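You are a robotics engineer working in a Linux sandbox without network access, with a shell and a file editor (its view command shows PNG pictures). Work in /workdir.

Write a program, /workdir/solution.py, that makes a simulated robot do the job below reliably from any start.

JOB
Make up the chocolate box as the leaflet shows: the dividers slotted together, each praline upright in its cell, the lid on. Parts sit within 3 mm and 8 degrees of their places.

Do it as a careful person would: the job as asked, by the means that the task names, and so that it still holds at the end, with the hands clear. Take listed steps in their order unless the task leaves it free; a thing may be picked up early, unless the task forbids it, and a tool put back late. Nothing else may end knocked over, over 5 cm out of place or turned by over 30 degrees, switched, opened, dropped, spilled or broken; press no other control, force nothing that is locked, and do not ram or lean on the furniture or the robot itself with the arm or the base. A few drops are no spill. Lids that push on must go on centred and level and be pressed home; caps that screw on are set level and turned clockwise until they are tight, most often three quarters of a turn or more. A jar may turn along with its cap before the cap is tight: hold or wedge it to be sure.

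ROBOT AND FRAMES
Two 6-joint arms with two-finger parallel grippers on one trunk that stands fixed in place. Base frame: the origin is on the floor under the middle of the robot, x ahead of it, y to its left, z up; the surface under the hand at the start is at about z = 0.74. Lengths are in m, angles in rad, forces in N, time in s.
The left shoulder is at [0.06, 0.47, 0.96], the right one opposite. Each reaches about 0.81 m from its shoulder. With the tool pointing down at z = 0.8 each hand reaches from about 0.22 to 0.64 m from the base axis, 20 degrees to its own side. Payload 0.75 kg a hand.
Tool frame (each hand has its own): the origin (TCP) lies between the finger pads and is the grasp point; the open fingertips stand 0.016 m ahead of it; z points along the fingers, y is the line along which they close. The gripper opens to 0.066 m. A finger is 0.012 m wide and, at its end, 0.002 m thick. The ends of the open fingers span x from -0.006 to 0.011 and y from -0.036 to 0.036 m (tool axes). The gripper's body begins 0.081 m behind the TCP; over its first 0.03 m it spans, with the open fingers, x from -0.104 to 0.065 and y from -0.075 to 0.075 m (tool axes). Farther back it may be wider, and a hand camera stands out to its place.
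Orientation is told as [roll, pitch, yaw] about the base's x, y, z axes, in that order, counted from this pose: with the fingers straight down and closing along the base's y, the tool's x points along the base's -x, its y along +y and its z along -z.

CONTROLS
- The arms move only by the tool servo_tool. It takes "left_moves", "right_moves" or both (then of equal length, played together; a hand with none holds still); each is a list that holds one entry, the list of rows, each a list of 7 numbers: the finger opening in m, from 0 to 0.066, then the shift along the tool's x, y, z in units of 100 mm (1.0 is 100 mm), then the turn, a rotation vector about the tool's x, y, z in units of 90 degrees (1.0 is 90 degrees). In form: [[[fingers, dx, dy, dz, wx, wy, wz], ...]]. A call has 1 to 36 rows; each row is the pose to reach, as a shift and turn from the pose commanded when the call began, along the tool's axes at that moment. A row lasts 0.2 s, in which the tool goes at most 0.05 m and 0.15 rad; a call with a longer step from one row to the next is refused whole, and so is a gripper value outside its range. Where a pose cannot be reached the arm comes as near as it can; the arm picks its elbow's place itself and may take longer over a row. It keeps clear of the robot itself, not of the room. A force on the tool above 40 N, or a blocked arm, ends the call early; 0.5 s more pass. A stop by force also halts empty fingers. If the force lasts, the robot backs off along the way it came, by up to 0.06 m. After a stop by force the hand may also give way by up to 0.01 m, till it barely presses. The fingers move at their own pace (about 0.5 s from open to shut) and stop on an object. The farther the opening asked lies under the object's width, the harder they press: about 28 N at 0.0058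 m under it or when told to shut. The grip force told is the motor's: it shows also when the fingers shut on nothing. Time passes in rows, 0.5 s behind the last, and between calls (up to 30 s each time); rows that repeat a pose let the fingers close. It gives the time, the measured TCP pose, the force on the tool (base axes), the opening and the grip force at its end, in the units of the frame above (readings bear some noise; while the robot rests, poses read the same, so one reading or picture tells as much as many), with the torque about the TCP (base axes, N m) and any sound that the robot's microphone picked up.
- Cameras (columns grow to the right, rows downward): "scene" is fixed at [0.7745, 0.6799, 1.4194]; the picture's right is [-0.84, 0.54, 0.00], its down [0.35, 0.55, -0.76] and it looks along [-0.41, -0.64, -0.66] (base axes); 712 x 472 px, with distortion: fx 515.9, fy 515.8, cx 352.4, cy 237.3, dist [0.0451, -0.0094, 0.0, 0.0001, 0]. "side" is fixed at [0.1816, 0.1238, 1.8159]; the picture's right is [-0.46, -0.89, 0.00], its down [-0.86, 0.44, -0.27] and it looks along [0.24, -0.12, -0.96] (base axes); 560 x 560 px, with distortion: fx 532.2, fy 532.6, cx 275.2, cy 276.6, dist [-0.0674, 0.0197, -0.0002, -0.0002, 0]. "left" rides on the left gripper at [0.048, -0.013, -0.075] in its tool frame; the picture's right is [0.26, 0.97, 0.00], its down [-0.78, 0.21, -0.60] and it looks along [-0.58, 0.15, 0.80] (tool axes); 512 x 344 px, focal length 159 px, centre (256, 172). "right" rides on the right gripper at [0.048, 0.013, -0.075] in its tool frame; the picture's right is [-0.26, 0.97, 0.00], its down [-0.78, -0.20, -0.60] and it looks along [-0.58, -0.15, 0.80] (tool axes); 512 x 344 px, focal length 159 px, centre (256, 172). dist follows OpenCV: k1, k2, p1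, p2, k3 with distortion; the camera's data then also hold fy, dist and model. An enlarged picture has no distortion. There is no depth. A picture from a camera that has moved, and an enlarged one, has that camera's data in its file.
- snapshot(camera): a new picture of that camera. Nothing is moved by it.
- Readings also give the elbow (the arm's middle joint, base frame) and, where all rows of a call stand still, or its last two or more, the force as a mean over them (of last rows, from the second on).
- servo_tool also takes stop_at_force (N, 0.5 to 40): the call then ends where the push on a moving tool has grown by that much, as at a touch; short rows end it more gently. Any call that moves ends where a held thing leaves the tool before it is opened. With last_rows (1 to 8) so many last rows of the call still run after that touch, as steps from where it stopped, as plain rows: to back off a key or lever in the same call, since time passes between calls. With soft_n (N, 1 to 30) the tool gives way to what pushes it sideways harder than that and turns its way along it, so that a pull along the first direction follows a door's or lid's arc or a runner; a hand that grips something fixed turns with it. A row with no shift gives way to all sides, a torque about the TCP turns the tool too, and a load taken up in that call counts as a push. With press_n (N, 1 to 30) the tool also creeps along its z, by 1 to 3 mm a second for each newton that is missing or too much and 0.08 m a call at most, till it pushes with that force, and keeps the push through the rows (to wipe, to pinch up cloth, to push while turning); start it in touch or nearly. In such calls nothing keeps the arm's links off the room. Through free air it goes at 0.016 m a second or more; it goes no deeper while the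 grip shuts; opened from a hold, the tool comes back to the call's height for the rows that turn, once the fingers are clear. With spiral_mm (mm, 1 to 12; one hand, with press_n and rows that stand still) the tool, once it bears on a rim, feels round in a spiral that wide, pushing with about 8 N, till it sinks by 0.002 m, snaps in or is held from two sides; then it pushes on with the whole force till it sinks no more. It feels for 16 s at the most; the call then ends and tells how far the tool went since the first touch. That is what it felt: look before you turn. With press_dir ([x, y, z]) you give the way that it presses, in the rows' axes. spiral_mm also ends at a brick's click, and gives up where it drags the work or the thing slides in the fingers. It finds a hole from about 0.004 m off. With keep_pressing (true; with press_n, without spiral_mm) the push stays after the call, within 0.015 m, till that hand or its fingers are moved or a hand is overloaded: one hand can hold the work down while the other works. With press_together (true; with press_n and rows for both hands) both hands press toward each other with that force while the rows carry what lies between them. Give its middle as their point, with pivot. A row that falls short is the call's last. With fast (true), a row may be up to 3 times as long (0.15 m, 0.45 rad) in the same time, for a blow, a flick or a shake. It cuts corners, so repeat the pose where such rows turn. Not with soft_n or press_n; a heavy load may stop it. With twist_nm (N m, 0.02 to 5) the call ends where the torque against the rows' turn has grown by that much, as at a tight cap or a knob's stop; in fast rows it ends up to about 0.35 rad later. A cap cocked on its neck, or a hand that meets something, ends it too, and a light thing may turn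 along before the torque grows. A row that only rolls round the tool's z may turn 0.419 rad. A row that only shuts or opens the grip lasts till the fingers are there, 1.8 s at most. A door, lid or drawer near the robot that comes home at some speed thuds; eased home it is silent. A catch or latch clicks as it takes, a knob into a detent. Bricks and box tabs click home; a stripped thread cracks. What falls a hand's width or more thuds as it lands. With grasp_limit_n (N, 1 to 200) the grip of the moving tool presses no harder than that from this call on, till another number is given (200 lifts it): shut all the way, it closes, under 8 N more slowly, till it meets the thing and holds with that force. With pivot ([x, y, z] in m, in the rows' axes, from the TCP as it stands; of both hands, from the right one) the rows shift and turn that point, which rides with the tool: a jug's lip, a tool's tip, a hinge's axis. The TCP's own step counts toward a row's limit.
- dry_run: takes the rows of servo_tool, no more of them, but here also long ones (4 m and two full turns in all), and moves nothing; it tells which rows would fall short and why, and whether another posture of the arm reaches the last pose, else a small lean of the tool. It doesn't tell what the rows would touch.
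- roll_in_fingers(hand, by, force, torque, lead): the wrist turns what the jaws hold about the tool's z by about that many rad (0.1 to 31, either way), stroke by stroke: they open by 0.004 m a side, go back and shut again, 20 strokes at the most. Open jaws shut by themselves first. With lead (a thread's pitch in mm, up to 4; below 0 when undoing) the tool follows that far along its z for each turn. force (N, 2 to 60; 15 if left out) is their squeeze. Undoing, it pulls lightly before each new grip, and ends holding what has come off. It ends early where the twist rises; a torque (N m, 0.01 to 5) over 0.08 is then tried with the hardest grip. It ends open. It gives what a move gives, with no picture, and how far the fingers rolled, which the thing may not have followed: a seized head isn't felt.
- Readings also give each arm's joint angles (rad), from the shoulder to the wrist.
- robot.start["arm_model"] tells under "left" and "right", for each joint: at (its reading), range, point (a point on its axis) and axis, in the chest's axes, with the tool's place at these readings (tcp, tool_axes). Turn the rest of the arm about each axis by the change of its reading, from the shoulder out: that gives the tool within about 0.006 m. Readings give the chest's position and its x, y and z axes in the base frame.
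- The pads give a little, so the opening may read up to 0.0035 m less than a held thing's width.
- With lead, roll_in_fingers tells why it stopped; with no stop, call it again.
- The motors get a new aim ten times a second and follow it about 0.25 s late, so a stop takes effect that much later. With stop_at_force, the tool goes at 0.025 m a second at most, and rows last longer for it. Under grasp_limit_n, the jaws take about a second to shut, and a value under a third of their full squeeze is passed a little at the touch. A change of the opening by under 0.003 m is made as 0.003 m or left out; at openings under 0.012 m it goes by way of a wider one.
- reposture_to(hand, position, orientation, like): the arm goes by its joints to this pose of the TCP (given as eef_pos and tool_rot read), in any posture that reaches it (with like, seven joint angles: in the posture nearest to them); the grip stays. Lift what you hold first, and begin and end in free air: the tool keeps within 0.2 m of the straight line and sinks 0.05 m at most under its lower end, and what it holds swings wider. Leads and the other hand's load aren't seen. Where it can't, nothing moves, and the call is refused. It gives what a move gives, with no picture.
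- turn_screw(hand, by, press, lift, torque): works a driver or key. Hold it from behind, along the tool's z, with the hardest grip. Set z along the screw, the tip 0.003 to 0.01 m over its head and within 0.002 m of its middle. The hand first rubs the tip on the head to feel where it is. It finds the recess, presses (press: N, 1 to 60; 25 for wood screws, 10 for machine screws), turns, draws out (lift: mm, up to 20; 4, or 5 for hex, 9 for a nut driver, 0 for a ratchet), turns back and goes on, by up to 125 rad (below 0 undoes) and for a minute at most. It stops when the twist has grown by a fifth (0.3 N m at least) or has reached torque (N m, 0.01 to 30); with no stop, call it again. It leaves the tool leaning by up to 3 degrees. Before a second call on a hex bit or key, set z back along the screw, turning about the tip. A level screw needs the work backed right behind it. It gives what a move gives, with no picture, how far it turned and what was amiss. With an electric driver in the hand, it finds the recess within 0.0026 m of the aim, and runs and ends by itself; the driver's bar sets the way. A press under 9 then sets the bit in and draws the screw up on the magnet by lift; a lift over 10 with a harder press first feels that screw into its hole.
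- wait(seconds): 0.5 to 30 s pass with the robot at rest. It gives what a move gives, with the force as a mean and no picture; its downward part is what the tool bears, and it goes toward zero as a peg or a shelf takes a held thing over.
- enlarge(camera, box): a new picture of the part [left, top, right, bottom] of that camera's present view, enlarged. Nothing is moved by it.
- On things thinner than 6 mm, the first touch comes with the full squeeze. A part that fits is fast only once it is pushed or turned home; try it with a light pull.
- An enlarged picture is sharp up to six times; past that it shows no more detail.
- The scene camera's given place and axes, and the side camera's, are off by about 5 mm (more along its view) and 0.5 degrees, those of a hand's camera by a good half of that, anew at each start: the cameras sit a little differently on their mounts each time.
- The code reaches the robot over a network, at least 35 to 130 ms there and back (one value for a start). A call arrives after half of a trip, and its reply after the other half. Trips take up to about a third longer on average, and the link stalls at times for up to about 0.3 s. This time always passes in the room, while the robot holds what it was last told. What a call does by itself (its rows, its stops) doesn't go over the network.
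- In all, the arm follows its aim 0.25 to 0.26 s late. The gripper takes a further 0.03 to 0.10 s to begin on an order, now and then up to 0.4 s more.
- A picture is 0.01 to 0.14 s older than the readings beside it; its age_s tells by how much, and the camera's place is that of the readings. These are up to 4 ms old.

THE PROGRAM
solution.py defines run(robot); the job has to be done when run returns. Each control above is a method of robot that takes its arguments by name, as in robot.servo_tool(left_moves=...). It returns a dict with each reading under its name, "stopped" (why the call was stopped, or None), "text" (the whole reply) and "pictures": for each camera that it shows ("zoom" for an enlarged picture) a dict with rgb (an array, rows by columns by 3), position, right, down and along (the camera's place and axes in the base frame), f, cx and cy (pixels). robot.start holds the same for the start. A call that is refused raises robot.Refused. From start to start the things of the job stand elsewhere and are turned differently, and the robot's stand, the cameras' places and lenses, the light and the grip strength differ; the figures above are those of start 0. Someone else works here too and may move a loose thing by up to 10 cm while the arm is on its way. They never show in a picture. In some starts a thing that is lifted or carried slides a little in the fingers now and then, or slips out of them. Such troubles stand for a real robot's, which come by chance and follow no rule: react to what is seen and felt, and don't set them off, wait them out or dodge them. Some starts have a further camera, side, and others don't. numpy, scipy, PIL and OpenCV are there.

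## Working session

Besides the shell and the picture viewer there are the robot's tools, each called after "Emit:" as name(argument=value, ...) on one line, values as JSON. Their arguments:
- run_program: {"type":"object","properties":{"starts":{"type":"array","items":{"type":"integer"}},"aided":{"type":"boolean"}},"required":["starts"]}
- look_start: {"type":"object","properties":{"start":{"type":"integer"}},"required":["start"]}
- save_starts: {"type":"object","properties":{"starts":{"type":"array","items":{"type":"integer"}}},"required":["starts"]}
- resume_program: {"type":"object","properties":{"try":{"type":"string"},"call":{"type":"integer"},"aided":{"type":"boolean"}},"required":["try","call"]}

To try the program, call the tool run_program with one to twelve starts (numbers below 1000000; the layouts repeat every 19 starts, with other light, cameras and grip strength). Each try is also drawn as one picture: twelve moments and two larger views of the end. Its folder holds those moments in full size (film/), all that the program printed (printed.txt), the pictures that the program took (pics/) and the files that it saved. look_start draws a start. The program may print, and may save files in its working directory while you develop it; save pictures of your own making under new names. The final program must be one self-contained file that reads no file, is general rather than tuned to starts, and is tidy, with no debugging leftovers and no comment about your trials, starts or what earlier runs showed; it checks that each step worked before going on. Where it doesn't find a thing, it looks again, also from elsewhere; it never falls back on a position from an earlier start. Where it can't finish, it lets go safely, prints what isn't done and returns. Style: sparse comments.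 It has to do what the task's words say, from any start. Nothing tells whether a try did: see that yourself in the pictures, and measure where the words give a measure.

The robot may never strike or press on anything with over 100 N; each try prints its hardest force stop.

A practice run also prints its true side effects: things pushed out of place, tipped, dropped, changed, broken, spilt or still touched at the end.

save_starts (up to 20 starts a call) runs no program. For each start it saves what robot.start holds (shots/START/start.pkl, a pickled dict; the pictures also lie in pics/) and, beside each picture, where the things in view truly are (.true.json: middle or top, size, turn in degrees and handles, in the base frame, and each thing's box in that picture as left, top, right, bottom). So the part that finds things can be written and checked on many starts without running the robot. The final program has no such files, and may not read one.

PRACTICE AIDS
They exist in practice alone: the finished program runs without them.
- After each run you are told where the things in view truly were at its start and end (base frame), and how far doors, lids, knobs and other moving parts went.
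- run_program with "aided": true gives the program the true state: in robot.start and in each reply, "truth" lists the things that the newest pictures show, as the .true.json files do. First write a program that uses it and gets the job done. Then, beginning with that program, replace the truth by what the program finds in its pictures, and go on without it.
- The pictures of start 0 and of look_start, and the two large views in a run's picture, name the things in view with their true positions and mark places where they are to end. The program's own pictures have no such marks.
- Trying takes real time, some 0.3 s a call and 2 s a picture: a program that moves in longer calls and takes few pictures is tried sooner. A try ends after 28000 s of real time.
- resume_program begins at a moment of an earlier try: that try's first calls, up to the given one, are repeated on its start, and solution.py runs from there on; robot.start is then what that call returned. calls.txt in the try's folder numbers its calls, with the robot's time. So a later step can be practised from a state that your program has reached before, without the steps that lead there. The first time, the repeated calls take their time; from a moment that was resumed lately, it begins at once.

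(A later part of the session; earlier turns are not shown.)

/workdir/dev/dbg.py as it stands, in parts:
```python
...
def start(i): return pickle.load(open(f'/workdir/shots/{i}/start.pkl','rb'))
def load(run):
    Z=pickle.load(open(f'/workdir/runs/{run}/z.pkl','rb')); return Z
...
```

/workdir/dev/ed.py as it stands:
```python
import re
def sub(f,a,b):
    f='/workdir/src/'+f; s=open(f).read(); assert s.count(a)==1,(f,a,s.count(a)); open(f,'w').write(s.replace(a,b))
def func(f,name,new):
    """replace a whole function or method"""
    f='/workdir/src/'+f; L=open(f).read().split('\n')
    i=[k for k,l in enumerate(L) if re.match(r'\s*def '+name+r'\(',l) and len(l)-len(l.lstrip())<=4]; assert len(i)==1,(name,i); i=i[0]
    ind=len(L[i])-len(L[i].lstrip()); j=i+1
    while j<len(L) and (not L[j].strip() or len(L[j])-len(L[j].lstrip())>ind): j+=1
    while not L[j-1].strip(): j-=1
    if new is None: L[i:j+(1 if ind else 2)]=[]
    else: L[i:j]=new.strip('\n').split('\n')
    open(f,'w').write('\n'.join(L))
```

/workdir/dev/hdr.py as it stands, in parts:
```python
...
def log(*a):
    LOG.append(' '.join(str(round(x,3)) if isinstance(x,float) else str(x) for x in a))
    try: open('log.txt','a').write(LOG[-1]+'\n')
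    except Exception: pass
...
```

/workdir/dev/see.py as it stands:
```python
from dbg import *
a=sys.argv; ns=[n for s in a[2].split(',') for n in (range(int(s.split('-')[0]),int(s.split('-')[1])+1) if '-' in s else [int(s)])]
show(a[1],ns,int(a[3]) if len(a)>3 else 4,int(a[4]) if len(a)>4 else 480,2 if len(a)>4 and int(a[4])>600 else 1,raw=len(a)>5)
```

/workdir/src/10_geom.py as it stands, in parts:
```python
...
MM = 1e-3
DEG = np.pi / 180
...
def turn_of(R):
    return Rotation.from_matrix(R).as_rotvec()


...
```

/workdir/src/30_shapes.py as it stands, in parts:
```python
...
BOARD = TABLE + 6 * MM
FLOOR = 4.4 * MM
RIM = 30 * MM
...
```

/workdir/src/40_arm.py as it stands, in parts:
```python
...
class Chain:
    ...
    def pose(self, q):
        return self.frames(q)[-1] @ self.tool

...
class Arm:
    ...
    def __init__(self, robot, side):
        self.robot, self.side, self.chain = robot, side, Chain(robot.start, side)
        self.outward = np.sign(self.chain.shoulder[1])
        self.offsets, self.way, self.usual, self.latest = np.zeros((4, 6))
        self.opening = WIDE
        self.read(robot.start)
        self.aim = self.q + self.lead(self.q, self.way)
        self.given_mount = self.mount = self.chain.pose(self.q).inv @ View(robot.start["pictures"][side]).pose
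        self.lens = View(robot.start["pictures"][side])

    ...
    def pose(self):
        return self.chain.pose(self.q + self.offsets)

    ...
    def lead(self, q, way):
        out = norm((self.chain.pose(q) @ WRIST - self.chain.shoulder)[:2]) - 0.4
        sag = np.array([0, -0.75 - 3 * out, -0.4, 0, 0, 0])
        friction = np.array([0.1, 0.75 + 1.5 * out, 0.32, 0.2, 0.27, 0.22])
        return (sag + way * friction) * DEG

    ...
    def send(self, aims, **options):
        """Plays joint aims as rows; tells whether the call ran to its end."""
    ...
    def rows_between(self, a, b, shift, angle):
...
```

```bash
cd /workdir && grep "watch left" runs/010_start23/log.txt | cut -c14-70 | head -24 | paste - - ; python3 - <<'E'
import pickle
s=pickle.load(open('/workdir/shots/0/start.pkl','rb'))
print(s['text'][:1500]); print(s['arm_model']['left'])
E
```

```text
63 <[367.8  96.3 739.5] [ -0.1   0.4 150.4]> 1.0 228	65 <[367.8  96.6 739.8] [ -0.2   0.5 150.4]> 0.99 215
67 <[368.   96.6 739.9] [ -0.4   0.5 150.5]> 0.99 179	69 <[367.7  97.2 739.7] [ -0.2   0.2 149.5]> 0.99 165
71 <[367.4  97.4 739.9] [ -0.4  -0.1 149.1]> 1.0 159	73 <[367.7  97.4 739.7] [  0.   -0.1 149.1]> 0.98 187
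75 <[367.7  97.  739.8] [  0.    0.2 149.1]> 0.99 231	79 <[367.4  96.7 739.3] [ -0.1   0.1 149. ]> 0.98 253
81 <[367.   96.9 739.6] [ -0.3   0.2 149. ]> 0.97 198	83 <[368.3  95.7 739.6] [  3.   -1.5 148.9]> 0.87 265
85 <[366.8  97.5 739.3] [  1.   -0.6 149.1]> 0.97 268	87 <[366.9  97.3 739.4] [  1.   -0.6 149.1]> 0.97 278
89 <[366.3  97.7 739.4] [  0.4  -0.5 149.1]> 0.97 325	93 <[366.1  97.5 739.5] [ -0.2   0.2 149. ]> 0.9 192
95 <[366.   97.7 739.7] [ -0.4   0.1 149. ]> 0.89 225	97 <[367.6  97.  741.4] [  3.4  -1.9 149.1]> 0.84 235
99 <[368.1  95.3 742.3] [  6.3  -2.3 149.7]> 0.82 144	101 <[365.6  96.8 739.7] [ -0.2  -0.1 149.7]> 0.8 140
103 <[365.5  96.7 739.8] [  0.   -0.1 149.7]> 0.95 231	107 <[365.5  96.3 739.3] [ -0.4   0.7 149.7]> 0.98 268
109 <[365.5  96.7 739.4] [ -0.2   0.2 149.7]> 0.97 252	111 <[366.   96.9 739.7] [ -0.1  -0.7 149.8]> 0.84 248
113 <[366.4  96.  738.8] [  0.7  -0.4 149.9]> 0.85 224	115 <[362.7  98.4 739.3] [  0.1  -0.3 149.8]> 0.88 239
t: 0.0
left_eef_pos: [0.3349, 0.1112, 1.0301]
left_tool_rot: [0.014, 0.01, -0.004]
left_wrist_force: [-0.7, 0.8, 0.0]
left_ft_torque: [-0.01, -0.06, -0.02]
left_finger_gap: 0.0659
left_grip_force: 0.0
left_joint angles: [0.916, 0.337, 0.0, 1.211, 0.0, 1.609, 0.913]
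left_elbow: [0.1538, 0.3469, 1.2231]
right_eef_pos: [0.35, -0.2271, 0.9786]
right_tool_rot: [-0.008, 0.01, 0.004]
right_wrist_force: [-1.1, -0.1, 0.4]
right_ft_torque: [0.03, -0.03, -0.02]
right_finger_gap: 0.0659
right_grip_force: 0.0
right_joint angles: [0.698, 0.105, 0.0, 1.716, 0.0, 1.337, 0.693]
right_elbow: [0.129, -0.4118, 1.2519]
chest position: [0.0, 0.0001, 0.96]
chest axes: [[1.0, 0.0004, 0.0], [-0.0004, 1.0, 0.0], [0.0, 0.0, 1.0]]
{'at': [0.917, 0.33755, 0.0, 1.21196, 0.00017, 1.60919, 0.91298], 'range': [[-3.05433, 3.05433], [-1.81514, 1.22173], [0.0, 0.0], [0.03491, 3.10669], [-3.05433, 3.05433], [-1.8326, 2.19911], [-3.05433, 3.05433]], 'point': [[0.06, 0.47, -0.048], [0.06, 0.47, 0.0], [0.06, 0.47, 0.0], [0.1546, 0.3465, 0.2633], [0.2762, 0.1878, 0.2676], [0.337, 0.1084, 0.2697], [0.3359, 0.1098, 0.165]], 'axis': [[0.0, 0.0, -1.0], [0.7938, 0.6082, 0.0], [0.0, 0.0, 0.0], [0.7938, 0.6082, 0.0], [-0.608, 0.7936, -0.0212], [0.7938, 0.6082, -0.0003], [0.0106, -0.0134, 0.9999]], 'slides': [False, False, False, False, False, False, False], 'tcp': [0.335, 0.1111, 0.07], 'tool_axes': [[-0.9999, 0.0032, 0.0099], [0.0033, 0.9999, 0.0134], [-0.0098, 0.0134, -0.9999]]}
```

```bash
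cd /workdir/dev && python3 - <<'E'
from ed import *
F='40_arm.py'
sub(F,"self.offsets, self.way, self.usual, self.latest = np.zeros((4, 6))","self.offsets, self.way, self.learned = np.zeros(6), np.zeros(6), np.zeros((2, 6))")
sub(F,"        return (sag + way * friction) * DEG","        return (sag + way * friction) * DEG + ((1 - way) * self.learned[0] + (1 + way) * self.learned[1]) / 2")
sub(F,"sag = np.array([0, -0.75 - 3 * out, -0.4, 0, 0, 0])","sag = np.array([0, -0.8 - 3.3 * out, -0.48, 0, 0, 0])")
func(F,'follow','''
    def learn(self, before):
        lag = self.aim - self.q - self.lead(self.q, self.way)
        for row, way in zip(self.learned, (-1, 1)):
            row += 0.3 * np.clip(lag, -0.6 * DEG, 0.6 * DEG) * (self.way == way) * ((self.q - before) * way > 0.25 * DEG)

    def follow(self, path, learn=True, **options):
        """Leads the joints along these true angles."""
        aims, aim, at, before = [], self.aim, self.q.copy(), self.q
        for q in path:
            q = q - self.offsets
            go = np.abs(q - at) > 0.1 * DEG
            self.way, at = np.where(go, np.sign(q - at), self.way), np.where(go, q, at)
            last, aim = aim, np.where(go, q + self.lead(q, self.way), aim)
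            count = self.rows_between(last, aim, 0.048, 0.145)
            aims += [last + (aim - last) * k / count for k in range(1, count + 1)]
        done = self.send(aims, **options)
        if done and learn:
            self.learn(before)
        return done
''')
func(F,'trim','''
    def trim(self, goal, point=(0, 0, 0), within=(0.6, 0.6, 1.2), tries=16):
        """Brings a point of the tool within so many mm (outward, sideways, up) of its goal.

        The joints stick and slip by about a millimetre, so it tries repeatedly and with as few as will do."""
        within, extra = np.r_[np.array(within) * MM, 0.7 * DEG], np.zeros(6)
        for attempt in range(tries + 1):
            slopes, R = self.slopes(point)
            miss = np.r_[(goal @ point - self.pose @ point) @ R, turn_of(goal.R @ self.pose.R.T)[2]]
            good = (np.abs(miss) < within * max(1, 2 * attempt / tries)).all()
            if good or attempt == tries:
                log('     trim',attempt,good,(miss/[MM,MM,MM,DEG]).round(1))  #DBG
                return good
            change = np.zeros(6)
            for axis, joint in ((3, 5), (2, 1), (0, 4), (1, 0)):
                if abs(miss[axis]) > 0.9 * within[axis]:
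                    change[joint] = np.clip(miss[axis] / slopes[axis, joint], -1.5 * DEG, 1.5 * DEG)
                    miss -= slopes[:, joint] * change[joint]
            before, self.way = self.q, np.sign(change)
            extra *= np.sign(extra) == self.way
            if not self.send([self.q + 0.8 * change + extra + self.lead(self.q, self.way)]):
                return False
            self.learn(before)
            stuck = (self.q - before) * self.way < 0.35 * np.abs(change)
            extra = stuck * np.clip(extra + self.way * np.array([0.07, 0.14, 0, 0, 0.13, 0.15]) * DEG, -0.6 * DEG, 0.6 * DEG)
''')
sub('30_shapes.py',"FLOOR = 4.4 * MM","FLOOR = 2.5 * MM")
E
grep -n "settle\|hold=" ../src/*.py
```

```text
../src/70_job.py:166:        arm.settle(fit.pose @ grip, 1.5 * MM)
../src/70_job.py:203:        arm.settle(grasp(pose))
../src/70_job.py:263:                arm.settle(tool(height, share), 0.5 * MM)
```

```bash
cd /workdir/dev && for s in 19 23 25 31; do grep -A1 "^close left\|^pinched" ../runs/010_start$s/log.txt | grep "^close\|^pinched" | tail -12 | cut -c1-90 | paste - - - | cut -c12-; echo; done; python3 see.py 010_start31 61,62,77,78,91,92,105,106 4 490
```

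```text
61 <[561.7 282.9 746.6] [  -0.     0.1 -102.2]> 0.79 344	close left 62 <[561.8 283.  745.1] [   0.    -0.1 -102.2]> 0.8 348	pinched 0.001 <[-22.3  -0.3  28.4] [ -0.6 179.7   0.3]>
77 <[510.8 378.3 745.5] [ 0.  -0.  77.8]> 0.75 173	close left 78 <[510.9 377.8 745.9] [ 0.2  0.1 77.7]> 0.75 172	pinched 0.001 <[-0.1  0.8 32.2] [   0.1 -179.9    0.9]>
91 <[485.7 259.7 745.6] [   0.    -0.1 -102.2]> 0.83 190	close left 92 <[485.8 259.2 746.1] [   0.1   -0.1 -102.3]> 0.86 195	pinched 0.001 <[-0.8  0.3 31. ] [  0.  179.7  -0.3]>
105 <[422.3 273.7 746. ] [   0.    -0.  -102.3]> 0.79 166	close left 106 <[423.3 277.8 747.1] [   0.6   -0.8 -102.2]> 0.69 151	pinched 0.001 <[-1.2 -0.6 31.1] [ -0.1 179.8  -1.8]>

61 <[530.7 394.8 744.9] [  0.1  -0.3 -92.2]> 0.94 391	close left 62 <[530.9 394.9 746. ] [  1.   -1.2 -92.1]> 0.75 324	pinched 0.001 <[-19.2   0.6  27.7] [   0.7 -179.9    2.4]>
77 <[464.3 476.  745.9] [-0.  0. 88.]> 0.89 146	close left 78 <[464.4 478.9 746.6] [ 0.1  0.1 88. ]> 0.74 168	pinched 0.001 <[-0.8  0.7 32. ] [  0.1 180.   -0.3]>
91 <[396.3 351.  746. ] [  0.   -0.1 -92.2]> 0.85 187	close left 92 <[396.6 351.2 746.1] [  0.4  -0.4 -92.1]> 0.78 178	pinched 0.001 <[ 0.5 -0.1 30.9] [  -0.  -179.9    0.9]>
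105 <[463.5 358.6 746.1] [  0.1  -0.1 -91.9]> 0.87 192	close left 106 <[463.8 358.6 746.3] [  0.4  -0.5 -91.8]> 0.82 186	pinched 0.001 <[ 0.1 -0.6 30. ] [ -0.2 179.9  -0.7]>

59 <[601.1 376.9 746.8] [  0.    0.  -88.9]> 0.77 337	close left 60 <[601.9 377.2 745.6] [  1.   -0.9 -88.9]> 0.81 348	pinched 0.001 <[-19.7  -1.   26.5] [  -0.8 -179.9    1.5]>
75 <[530.  456.9 745.7] [  0.   -0.  -88.9]> 0.77 177	close left 76 <[530.  457.1 746.1] [  0.5  -0.5 -88.9]> 0.77 174	pinched 0.001 <[ 0.1  1.  31.3] [   0.  -179.8    1.3]>
89 <[529.8 337.5 745.5] [  0.1  -0.1 -88.7]> 0.84 193	close left 90 <[529.8 337.9 745.9] [  0.6  -0.6 -88.7]> 0.82 186	pinched 0.001 <[-2.   2.2 31.9] [  0.2 179.8  -1.6]>
103 <[462.7 327.4 745.9] [ -0.    0.1 -89. ]> 0.8 185	close left 104 <[462.4 327.4 746.1] [ -0.4   0.5 -89. ]> 0.8 180	pinched 0.001 <[-0.2 -0.4 32.2] [   0.2 -179.7   -1.3]>

61 <[567.7 365.3 745.1] [ -0.    0.  -90.6]> 0.79 344	close left 62 <[567.9 365.2 745.3] [  0.1  -0.1 -90.6]> 0.79 343	pinched 0.001 <[-19.8   0.4  27.7] [ -0.2 179.9  -0. ]>
77 <[498.5 446.8 745.7] [ -0.    0.  -90.6]> 0.76 174	close left 78 <[498.5 447.3 745.8] [ -0.    0.  -90.6]> 0.81 185	pinched 0.001 <[-0.3 -0.4 31.6] [ -0.5 179.8  -0.1]>
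91 <[497.1 326.7 745.8] [  0.   -0.  -90.6]> 0.82 189	close left 92 <[497.3 326.7 745.7] [ -0.    0.  -90.7]> 0.85 194	pinched 0.001 <[-0.1 -0.1 30.3] [   0.1 -179.6   -0. ]>
105 <[430.5 318.  745.8] [  0.    0.  -90.7]> 0.78 180	close left 106 <[430.4 317.7 745.8] [ -0.    0.1 -90.7]> 0.8 182	pinched 0.001 <[ 0.4  3.8 28.3] [  0.2 179.7  -1. ]>
```

View /workdir/v/a.png

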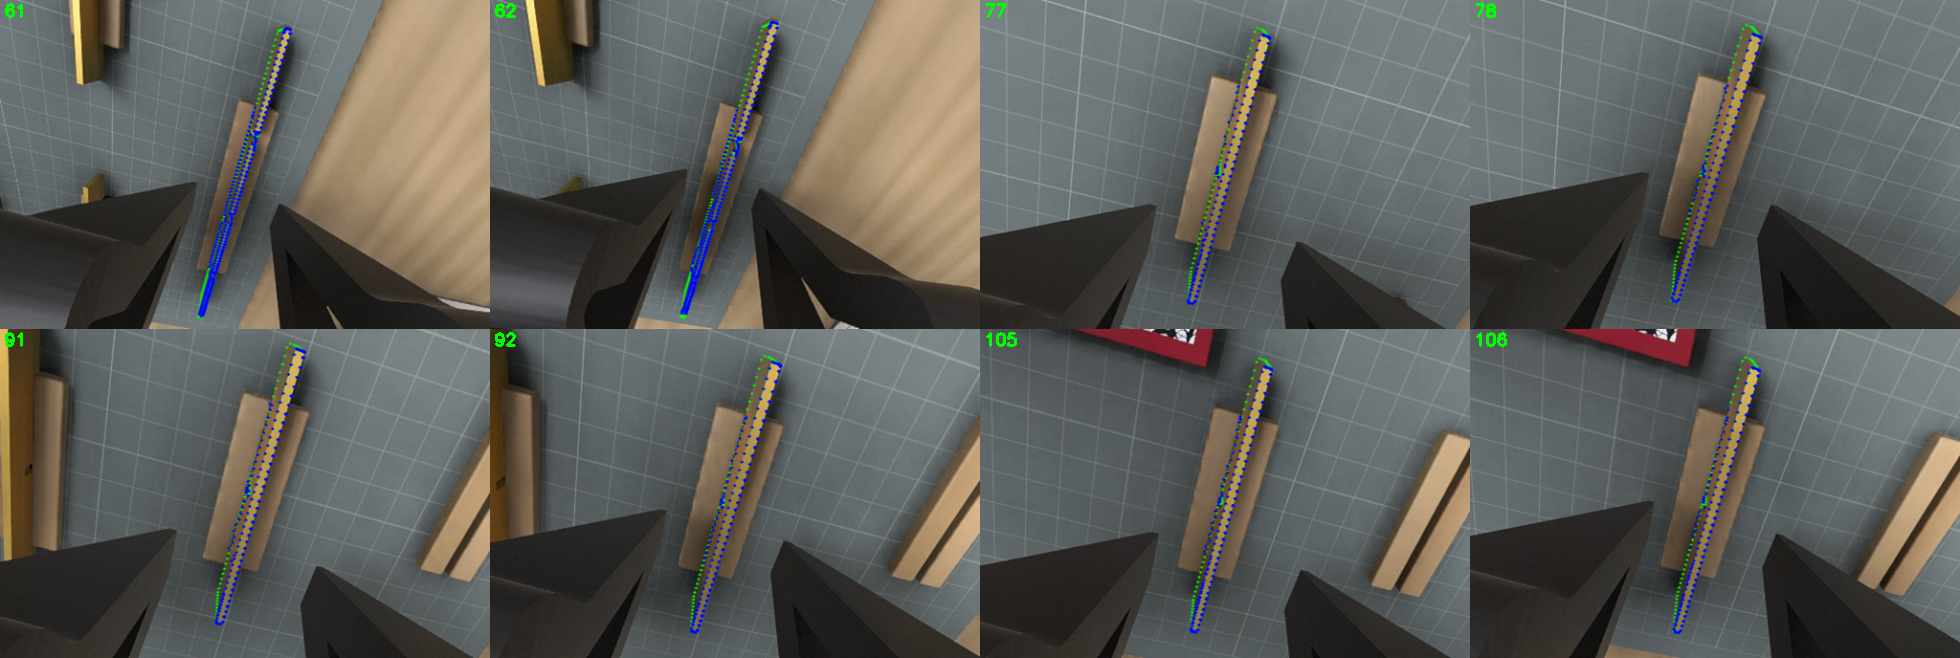

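```bash
cd /workdir; ls; ls src dev; wc -l src/*.py; cat build.py; cat dev/hdr.py; cat dev/x2.py
```

```text
build.py
dev
pics
runs
shots
solution.py
src
start0
truth.py
v
dev:
b.py
base0.py
cal.pkl
dbg.py
ed.py
hdr.py
kin0.py
m0.py
mont.py
see.py
sw11.pkl
sw15.pkl
t1.py
t2.py
t3.py
t4.py
t5.py
t6.py
t7.py
t8.py
u1.py
u2.py
u3.py
u4.py
u5.py
u6.py
u7.py
v1.py
v2.py
vis0.py
x1.py
x2.py
x3.py

src:
10_geom.py
20_vision.py
30_shapes.py
40_arm.py
50_find.py
60_cell.py
70_job.py
   84 src/10_geom.py
  198 src/20_vision.py
   59 src/30_shapes.py
  209 src/40_arm.py
  145 src/50_find.py
  178 src/60_cell.py
  283 src/70_job.py
 1156 total
"""build.py [dev|final] [extra files]: joins src/*.py into solution.py; #DBG lines are for development only."""
import sys,glob
mode=sys.argv[1]; fs=sorted(glob.glob('/workdir/src/*.py'))
txt=[open(f).read() for f in fs]
if mode=='final':
    out=''.join(l for l in ''.join(txt).splitlines(True) if '#DBG' not in l).rstrip()+'\n'
else:
    out=txt[0]+open('/workdir/dev/hdr.py').read()+''.join(txt[1:])+''.join(open(f).read() for f in sys.argv[2:])
open('/workdir/solution.py','w').write(out); compile(out,'s','exec'); print(len(out.splitlines()),'lines')
import pickle,time
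np.set_printoptions(suppress=True,linewidth=200,precision=2)
LAG=[];TRIM=[];PICS=[];LOG=[]
Pose.__repr__=lambda s:'<%s %s>'%((s.p*1e3).round(1),np.degrees(turn_of(s.R)).round(1))
def log(*a):
    LOG.append(' '.join(str(round(x,3)) if isinstance(x,float) else str(x) for x in a))
    try: open('log.txt','a').write(LOG[-1]+'\n')
    except Exception: pass
def keep(view,items=(),fits=()):
    PICS[view.n].setdefault('drawn',[]).append(dict(pose=(view.pose.p,view.pose.R),items=[([k for k,v in globals().items() if v is s or (isinstance(v,list) and len(v)>2 and len(s)>2 and v[0] is s[0] and k.isupper())][:1],p.p,p.R) for s,p in items],marks=[e for f in fits for v,P,e,n in getattr(f,'marks',[]) if v is view]))
def dump(c,**kw):
    pickle.dump(dict(pics=PICS,lag=LAG,log=LOG,cal=[(a.offsets,a.mount.p,a.mount.R) for a in c.arms],box=c.box and (c.box.p,c.box.R),**kw),open('z.pkl','wb'))
def run(robot):
    import traceback
    c=Job(robot)
    try:
        c.tag='cal'; c.calibrate()
        c.tag='survey'; c.take_stock()
        c.tag='box'; c.bring_box(); c.park(c.left); c.station()
        c.tag='long'; c.set_long()
        for p in SHORT_PLACES:
            c.tag='short'; log('SHORT'); c.set_short(p)
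        c.park(c.left); c.park(c.right)
    except Exception: log(traceback.format_exc()); print(traceback.format_exc()[-300:])
    finally: dump(c)
```

```bash
cd /workdir; cat src/10_geom.py src/20_vision.py src/30_shapes.py
```

```text
"""Makes up the chocolate box: dividers, pralines, lid."""
import cv2
import numpy as np
from scipy.optimize import least_squares
from scipy.spatial import ConvexHull
from scipy.spatial.transform import Rotation

MM = 1e-3
DEG = np.pi / 180
UP = np.array([0.0, 0.0, 1.0])


class Trouble(Exception):
    """A step did not work out."""


# ---------------------------------------------------------------- geometry

def turn(vector):
    return cv2.Rodrigues(np.array(vector, float))[0]


def turn_of(R):
    return Rotation.from_matrix(R).as_rotvec()


def about_z(angle):
    return turn([0, 0, angle])


def wrap(angle, period=2 * np.pi):
    return (angle + period / 2) % period - period / 2


def norm(v):
    return float(np.linalg.norm(v))


def heading(v):
    return float(np.arctan2(v[1], v[0]))


def pointing_down(yaw, lean=0.0):
    """Tool axes that face along yaw, with the fingers leaning forward by lean."""
    return about_z(yaw) @ turn([0, -lean, 0]) @ np.diag([-1.0, 1.0, -1.0])


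class Pose:
    def __init__(self, p=(0, 0, 0), R=np.eye(3)):
        self.p, self.R = np.array(p, float), np.array(R, float)

    def __matmul__(self, other):
        if isinstance(other, Pose):
            return Pose(self.p + self.R @ other.p, self.R @ other.R)
        return np.asarray(other, float) @ self.R.T + self.p

    def __add__(self, shift):
        return Pose(self.p + shift, self.R)

    @property
    def inv(self):
        return Pose(-self.R.T @ self.p, self.R.T)

    @property
    def yaw(self):
        return heading(self.R[:, 0])

    @property
    def tilt(self):
        return float(np.arccos(np.clip(self.R[2, 2], -1, 1)))

    @property
    def vector(self):
        return np.r_[self.p, turn_of(self.R)]


def moved(vector):
    return Pose(vector[:3], turn(vector[3:]))


def flat(x, y, z, yaw):
    return Pose([x, y, z], about_z(yaw))


# ---------------------------------------------------------------- pictures and model fitting

RED, GOLD, BLUE, WHITE, DARK, SHINE, MAT, OTHER = range(1, 9)


def ramp(x, low, high):
    return np.clip((x - low) / (high - low), 0, 1)


def likeness(rgb, stuff):
    """Grows the more a colour looks like this stuff; only differences count for SHINE, WHITE and DARK."""
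    log = np.log(rgb + 12.0)
    red, yellow = log[..., 0] - log[..., 1], log[..., 1] - log[..., 2]
    if stuff == RED:
        return ramp(red, 0.35, 0.8)
    if stuff == GOLD:
        return ramp(yellow, 0.3, 0.6) * ramp(red, 0.85, 0.6)
    if stuff == SHINE:
        return likeness(rgb, GOLD) + 1.5 * log[..., 1]
    if stuff == BLUE:
        return ramp(yellow, -0.15, -0.45)
    if stuff == MAT:
        return ramp(red + 0.5 * yellow, 0.14, 0.02) * ramp(rgb.max(-1), 45, 70)
    if stuff == WHITE:
        return 1.5 * log.min(-1)
    return -1.2 * log.max(-1)


class View:
    def __init__(self, picture):
        self.rgb = picture["rgb"].astype(np.float32)
        axes = np.array([picture["right"], picture["down"], picture["along"]]).T
        self.pose = Pose(picture["position"], Rotation.from_matrix(axes).as_matrix())
        self.f = picture["f"]
        self.centre = np.array([picture["cx"], picture["cy"]]) - 0.5
        self.dist = picture.get("dist", (0, 0))
        self.size = np.array(self.rgb.shape[1::-1])
        self.hidden = np.zeros(self.rgb.shape[:2], np.uint8)

    def depth(self, points):
        return (np.asarray(points) - self.pose.p) @ self.pose.R[:, 2]

    def project(self, points):
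        q = self.pose.inv @ points
        x = q[..., :2] / np.maximum(q[..., 2:], 2 * MM)
        if self.dist[0]:
            r = np.minimum((x * x).sum(-1, keepdims=True), 1.5)
            x = x * (1 + self.dist[0] * r + self.dist[1] * r * r)
        return x * self.f + self.centre

    def rays(self, pixels):
        x = (np.asarray(pixels) - self.centre) / self.f
        return np.concatenate([x, np.ones_like(x[..., :1])], -1) @ self.pose.R.T

    def colours(self, pixels):
        u = np.asarray(pixels, np.float32)
        return cv2.remap(self.rgb, u[..., 0], u[..., 1], cv2.INTER_LINEAR, borderMode=cv2.BORDER_REPLICATE)

    def shows(self, pixels, margin=2):
        inside = (pixels >= margin).all(-1) & (pixels <= self.size - 1 - margin).all(-1)
        u = np.clip(np.round(pixels), 0, self.size - 1).astype(int)
        return inside & (self.hidden[u[..., 1], u[..., 0]] == 0)

    def paint(self, mask, points, value=1):
        outline = cv2.convexHull(np.round(np.clip(self.project(points), -2e4, 2e4) * 8).astype(np.int32))
        cv2.fillConvexPoly(mask, outline, value, cv2.LINE_8, 3)


class Part:
    """A convex solid of one stuff, from its corners in mm."""

    def __init__(self, corners, stuff):
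        hull = ConvexHull(np.array(corners, float) * MM)
        self.stuff, self.corners = stuff, hull.points[hull.vertices]
        _, first, face = np.unique(hull.equations.round(6) + 0.0, axis=0, return_index=True, return_inverse=True)
        face = face.ravel()
        self.planes = hull.equations[first]
        edges = [(np.delete(hull.simplices[i], k), face[i], face[j])
                 for i, row in enumerate(hull.neighbors) for k, j in enumerate(row) if face[i] < face[j]]
        self.edges = hull.points[np.array([e[0] for e in edges])]
        self.sides = np.array([e[1:] for e in edges])

    def outline(self, eye, step):
        """Points on the edges that bound the solid as seen from eye, and their directions."""
        front = self.planes[:, :3] @ eye + self.planes[:, 3] > 0
        edges = self.edges[front[self.sides[:, 0]] != front[self.sides[:, 1]]]
        along = edges[:, 1] - edges[:, 0]
        length = np.linalg.norm(along, axis=1)
        count = np.maximum(np.where(length > 1.5 * MM, 2, 1), np.round(length / step)).astype(int)
        which = np.repeat(np.arange(len(edges)), count)
        share = (np.arange(len(which)) - (np.cumsum(count) - count)[which] + 0.5) / count[which]
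        return edges[which, 0] + along[which] * share[:, None], (along / length[:, None])[which]

    def hit(self, eye, rays):
        speed = rays @ self.planes[:, :3].T
        t = -(self.planes[:, :3] @ eye + self.planes[:, 3]) / np.where(speed == 0, 1e-12, speed)
        enter, leave = np.where(speed < 0, t, -np.inf).max(1), np.where(speed < 0, np.inf, t).min(1)
        return np.where((enter < leave) & (enter > 0), enter, np.inf)


def cast(bodies, eye, rays):
    depth, stuff = np.full(len(rays), np.inf), np.zeros(len(rays), int)
    for shape, pose in bodies:
        local_eye, local_rays = pose.inv @ eye, rays @ pose.R
        for part in shape:
            t = part.hit(local_eye, local_rays)
            stuff[t < depth] = part.stuff
            depth = np.minimum(depth, t)
    return depth, stuff


def contour(view, shape, pose, stuff, step, others=()):
    """Visible border of a stuff: model points, pixels, outward normals, depths."""
    found = [part.outline(pose.inv @ view.pose.p, step) for part in shape if stuff != SHINE or part.stuff == SHINE]
    points, along = np.vstack([f[0] for f in found]), np.vstack([f[1] for f in found])
    pixels, depth = view.project(pose @ points), view.depth(pose @ points)
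    tangent = view.project(pose @ (points + along * 1e-4)) - pixels
    length = np.linalg.norm(tangent, axis=1)
    keep = (depth > 0.02) & (length * depth > 0.1e-4 * view.f) & view.shows(pixels, 3)
    points, pixels, depth = points[keep], pixels[keep], depth[keep]
    normal = tangent[keep][:, ::-1] * [-1, 1] / length[keep, None]
    aside = normal * (3e-5 * view.f / depth)[:, None]
    bodies = [(shape, pose), *others]
    (t0, s0), (t1, s1) = (cast(bodies, view.pose.p, view.rays(pixels + k * aside)) for k in (-1, 1))
    if stuff == GOLD:
        s0, s1 = np.where(s0 == SHINE, GOLD, s0), np.where(s1 == SHINE, GOLD, s1)
    keep = ((s0 == stuff) != (s1 == stuff)) & (np.minimum(t0, t1) > depth - 1.2 * MM)
    normal = np.where((s0 == stuff)[:, None], normal, -normal)
    return points[keep], pixels[keep], normal[keep], depth[keep]


def find_edges(view, pixels, normal, stuff, reach):
    """Where, along each normal and within reach pixels, the stuff ends."""
    m = 4
    x = np.arange(-2 * int(reach + 4), 2 * int(reach + 4) + 1) * 0.5
    line = pixels[:, None] + x[None, :, None] * normal[:, None]
    tangent = (normal[:, ::-1] * [-1, 1])[:, None]
    rgb = sum(view.colours(line + k * tangent) for k in (-1, 0, 1)) / 3
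    like = likeness(rgb, stuff)

    def at(values, k):
        return values[:, m + 1 + k:len(x) - m - 1 + k]

    drop = np.minimum(np.maximum(at(like, -m), at(like, -2)) - at(like, m), 1)
    slope = np.linalg.norm(at(rgb, 1) - at(rgb, -1), axis=-1)
    score = np.where(drop > 0.3, drop * np.sqrt(slope), 0) * np.exp(-0.5 * (at(x[None], 0) / reach) ** 2)
    best = score.argmax(1) + m + 1
    window = rgb[np.arange(len(rgb))[:, None], best[:, None] + np.arange(-m - 1, m + 2)]
    rise = (window * (window[:, -2] - window[:, 1])[:, None]).sum(-1)
    rise = rise[:, 2:] - rise[:, :-2]
    rise = np.maximum(rise - 0.35 * rise.max(1, keepdims=True), 0)
    offset = x[best] + (rise * np.arange(-m, m + 1) * 0.5).sum(1) / (rise.sum(1) + 1e-6)
    edge = pixels + offset[:, None] * normal
    return edge, (score.max(1) > 0.8) & view.shows(edge + 2 * normal) & view.shows(edge - 2 * normal)


class Fit:
    """Pose of a shape that best explains its borders in the views.

    sigma: how far (m, rad, in the shape's axes) it may lie from the guess; reach: search widths in mm."""

    def __init__(self, views, shape, guess, stuffs, sigma, reach=(4, 2, 1), step=2 * MM, others=()):
        self.pose, self.share, self.count, self.info = guess, 0.0, 0, np.zeros((6, 6))
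        stiff = 1 / np.array(sigma) ** 2
        for width in reach:
            self.marks, expected = [], 0
            for view in views:
                for stuff in stuffs:
                    points, pixels, normal, depth = contour(view, shape, self.pose, stuff, step, others)
                    if len(points):
                        wide = max(2.0, width * MM * view.f / np.median(depth))
                        edge, ok = find_edges(view, pixels, normal, stuff, wide)
                        self.marks.append((view, points[ok], edge[ok], normal[ok]))
                        expected += len(points)
            if sum(len(mark[1]) for mark in self.marks) < 8:
                return
            for k in range(7):
                slopes, miss, noise = self.misses()
                scale = np.maximum(1.5 * noise, 0.6 * width * MM * 0.7 ** k)
                weight = 0.25 / (noise * (1 + (miss / scale) ** 2)) ** 2
                self.info = slopes.T @ (slopes * weight[:, None])
                pull = slopes.T @ (weight * miss) + stiff * (self.pose.inv @ guess).vector
                self.pose = self.pose @ moved(np.linalg.solve(self.info + np.diag(stiff), pull))
        self.count = int((np.abs(miss) < 3 * noise).sum())
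        self.share = self.count / expected

    def misses(self):
        slopes, miss, noise = [], [], []
        for view, points, edge, normal in self.marks:
            q = view.pose.inv @ (self.pose @ points)
            pixel = q[:, 2] / view.f
            out = np.c_[normal, -(normal * q[:, :2]).sum(1) / q[:, 2]] @ view.pose.R.T @ self.pose.R
            slopes.append(np.c_[out, np.cross(points, out)])
            miss.append(((edge - view.project(self.pose @ points)) * normal).sum(1) * pixel)
            noise.append(np.hypot(0.3 * pixel, 0.12 * MM))
        return np.vstack(slopes), np.concatenate(miss), np.concatenate(noise)


# ---------------------------------------------------------------- the things (mm; origin in the middle of the underside)

TABLE = 0.74
BOARD = TABLE + 6 * MM
FLOOR = 2.5 * MM
RIM = 30 * MM
DIVIDER_HEIGHT = 21 * MM
LID_HEIGHT = 14 * MM


def cuboid(xs, ys, zs):
    return [(x, y, z) for x in xs for y in ys for z in zs]


def plate(outline):
    return Part([(x, y, z) for x, z in outline for y in (-1, 1)], GOLD)


def top_edge(x0, x1):
    return Part(cuboid((x0, x1), (-1, 1), (21, 21.02)), SHINE)


def tooth(x0, x1, bevel0, bevel1):
    return [plate([(x0, 10.5), (x0, 18), (x0 + bevel0, 21), (x1 - bevel1, 21), (x1, 18), (x1, 10.5)]),
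            top_edge(x0 + bevel0, x1 - bevel1)]


def rails(half):
    return [Part(cuboid((-half, half), (1.4 * s, 9.4 * s), (0, 6)), OTHER) for s in (-1, 1)]


BOX = ([Part(cuboid((-81.5, 81.5), (39 * s, 41.5 * s), (0, 30)), RED) for s in (-1, 1)]
       + [Part(cuboid((79 * s, 81.5 * s), (-39, 39), (0, 30)), RED) for s in (-1, 1)]
       + [Part(cuboid((-79, 79), (-39, 39), (0, 4.4)), OTHER)])
LONG = ([plate([(-78.5, 0), (78.5, 0), (78.5, 10.5), (-78.5, 10.5)])] + tooth(-78.5, -41.35, 0, 1.35)
        + tooth(-38.65, -1.35, 1.35, 1.35) + tooth(1.35, 38.65, 1.35, 1.35) + tooth(41.35, 78.5, 1.35, 0))
SHORT = ([plate([(-38.5, 10.5), (38.5, 10.5), (38.5, 21), (-38.5, 21)]), top_edge(-38.5, 38.5)]
         + [plate([(38.5 * s, 0), (2.7 * s, 0), (1.35 * s, 3), (1.35 * s, 10.5), (38.5 * s, 10.5)]) for s in (-1, 1)])
LID = ([Part(cuboid((-84, 84), (-44, 44), (0, 14)), RED),
        Part(cuboid((-80.3, 80.3), (-40.3, 40.3), (14, 14.05)), OTHER),
        Part(cuboid((-84.3, 84.3), (-9, 9), (0.2, 14.3)), GOLD)]
       + [Part(cuboid((3 * s,), (-9, 9), (14, 25)) + cuboid((22 * s, 39 * s), (-9, 9), (14, 38)), GOLD) for s in (-1, 1)])


def fingertips(gap):
    return [Part([(x, s * (gap * 500 + y), z) for x, y, z in cuboid((-2.5, 7.6), (0, 1.45), (16,))
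                  + [(-11.4, 2.1, -14), (14.8, 2.1, -14), (-11.4, 14.7, -14), (13.5, 14.7, -14)]], DARK) for s in (-1, 1)]


def finger_hulls(gap):
    """Corner lists (m, tool axes) that enclose the fingers."""
    hulls = (cuboid((-3.3, 8.4), (-0.5, 2.2), (16.7,)) + cuboid((-19, 21), (3.5, 26), (-40,)),
             cuboid((-19, 20), (4, 24), (-36,)) + cuboid((-23, 29), (4.5, 27), (-47, -58)) + cuboid((-23, 26), (4.5, 30), (-81,)))
    return [(np.array(hull) * MM + [0, gap / 2, 0]) * [1, s, 1] for hull in hulls for s in (-1, 1)]


HAND_HULLS = [np.array(cuboid((-104, 70), (-78, 78), (-62, -125))) * MM, np.array(cuboid((-70, 50), (-45, 45), (-125, -240))) * MM]
```

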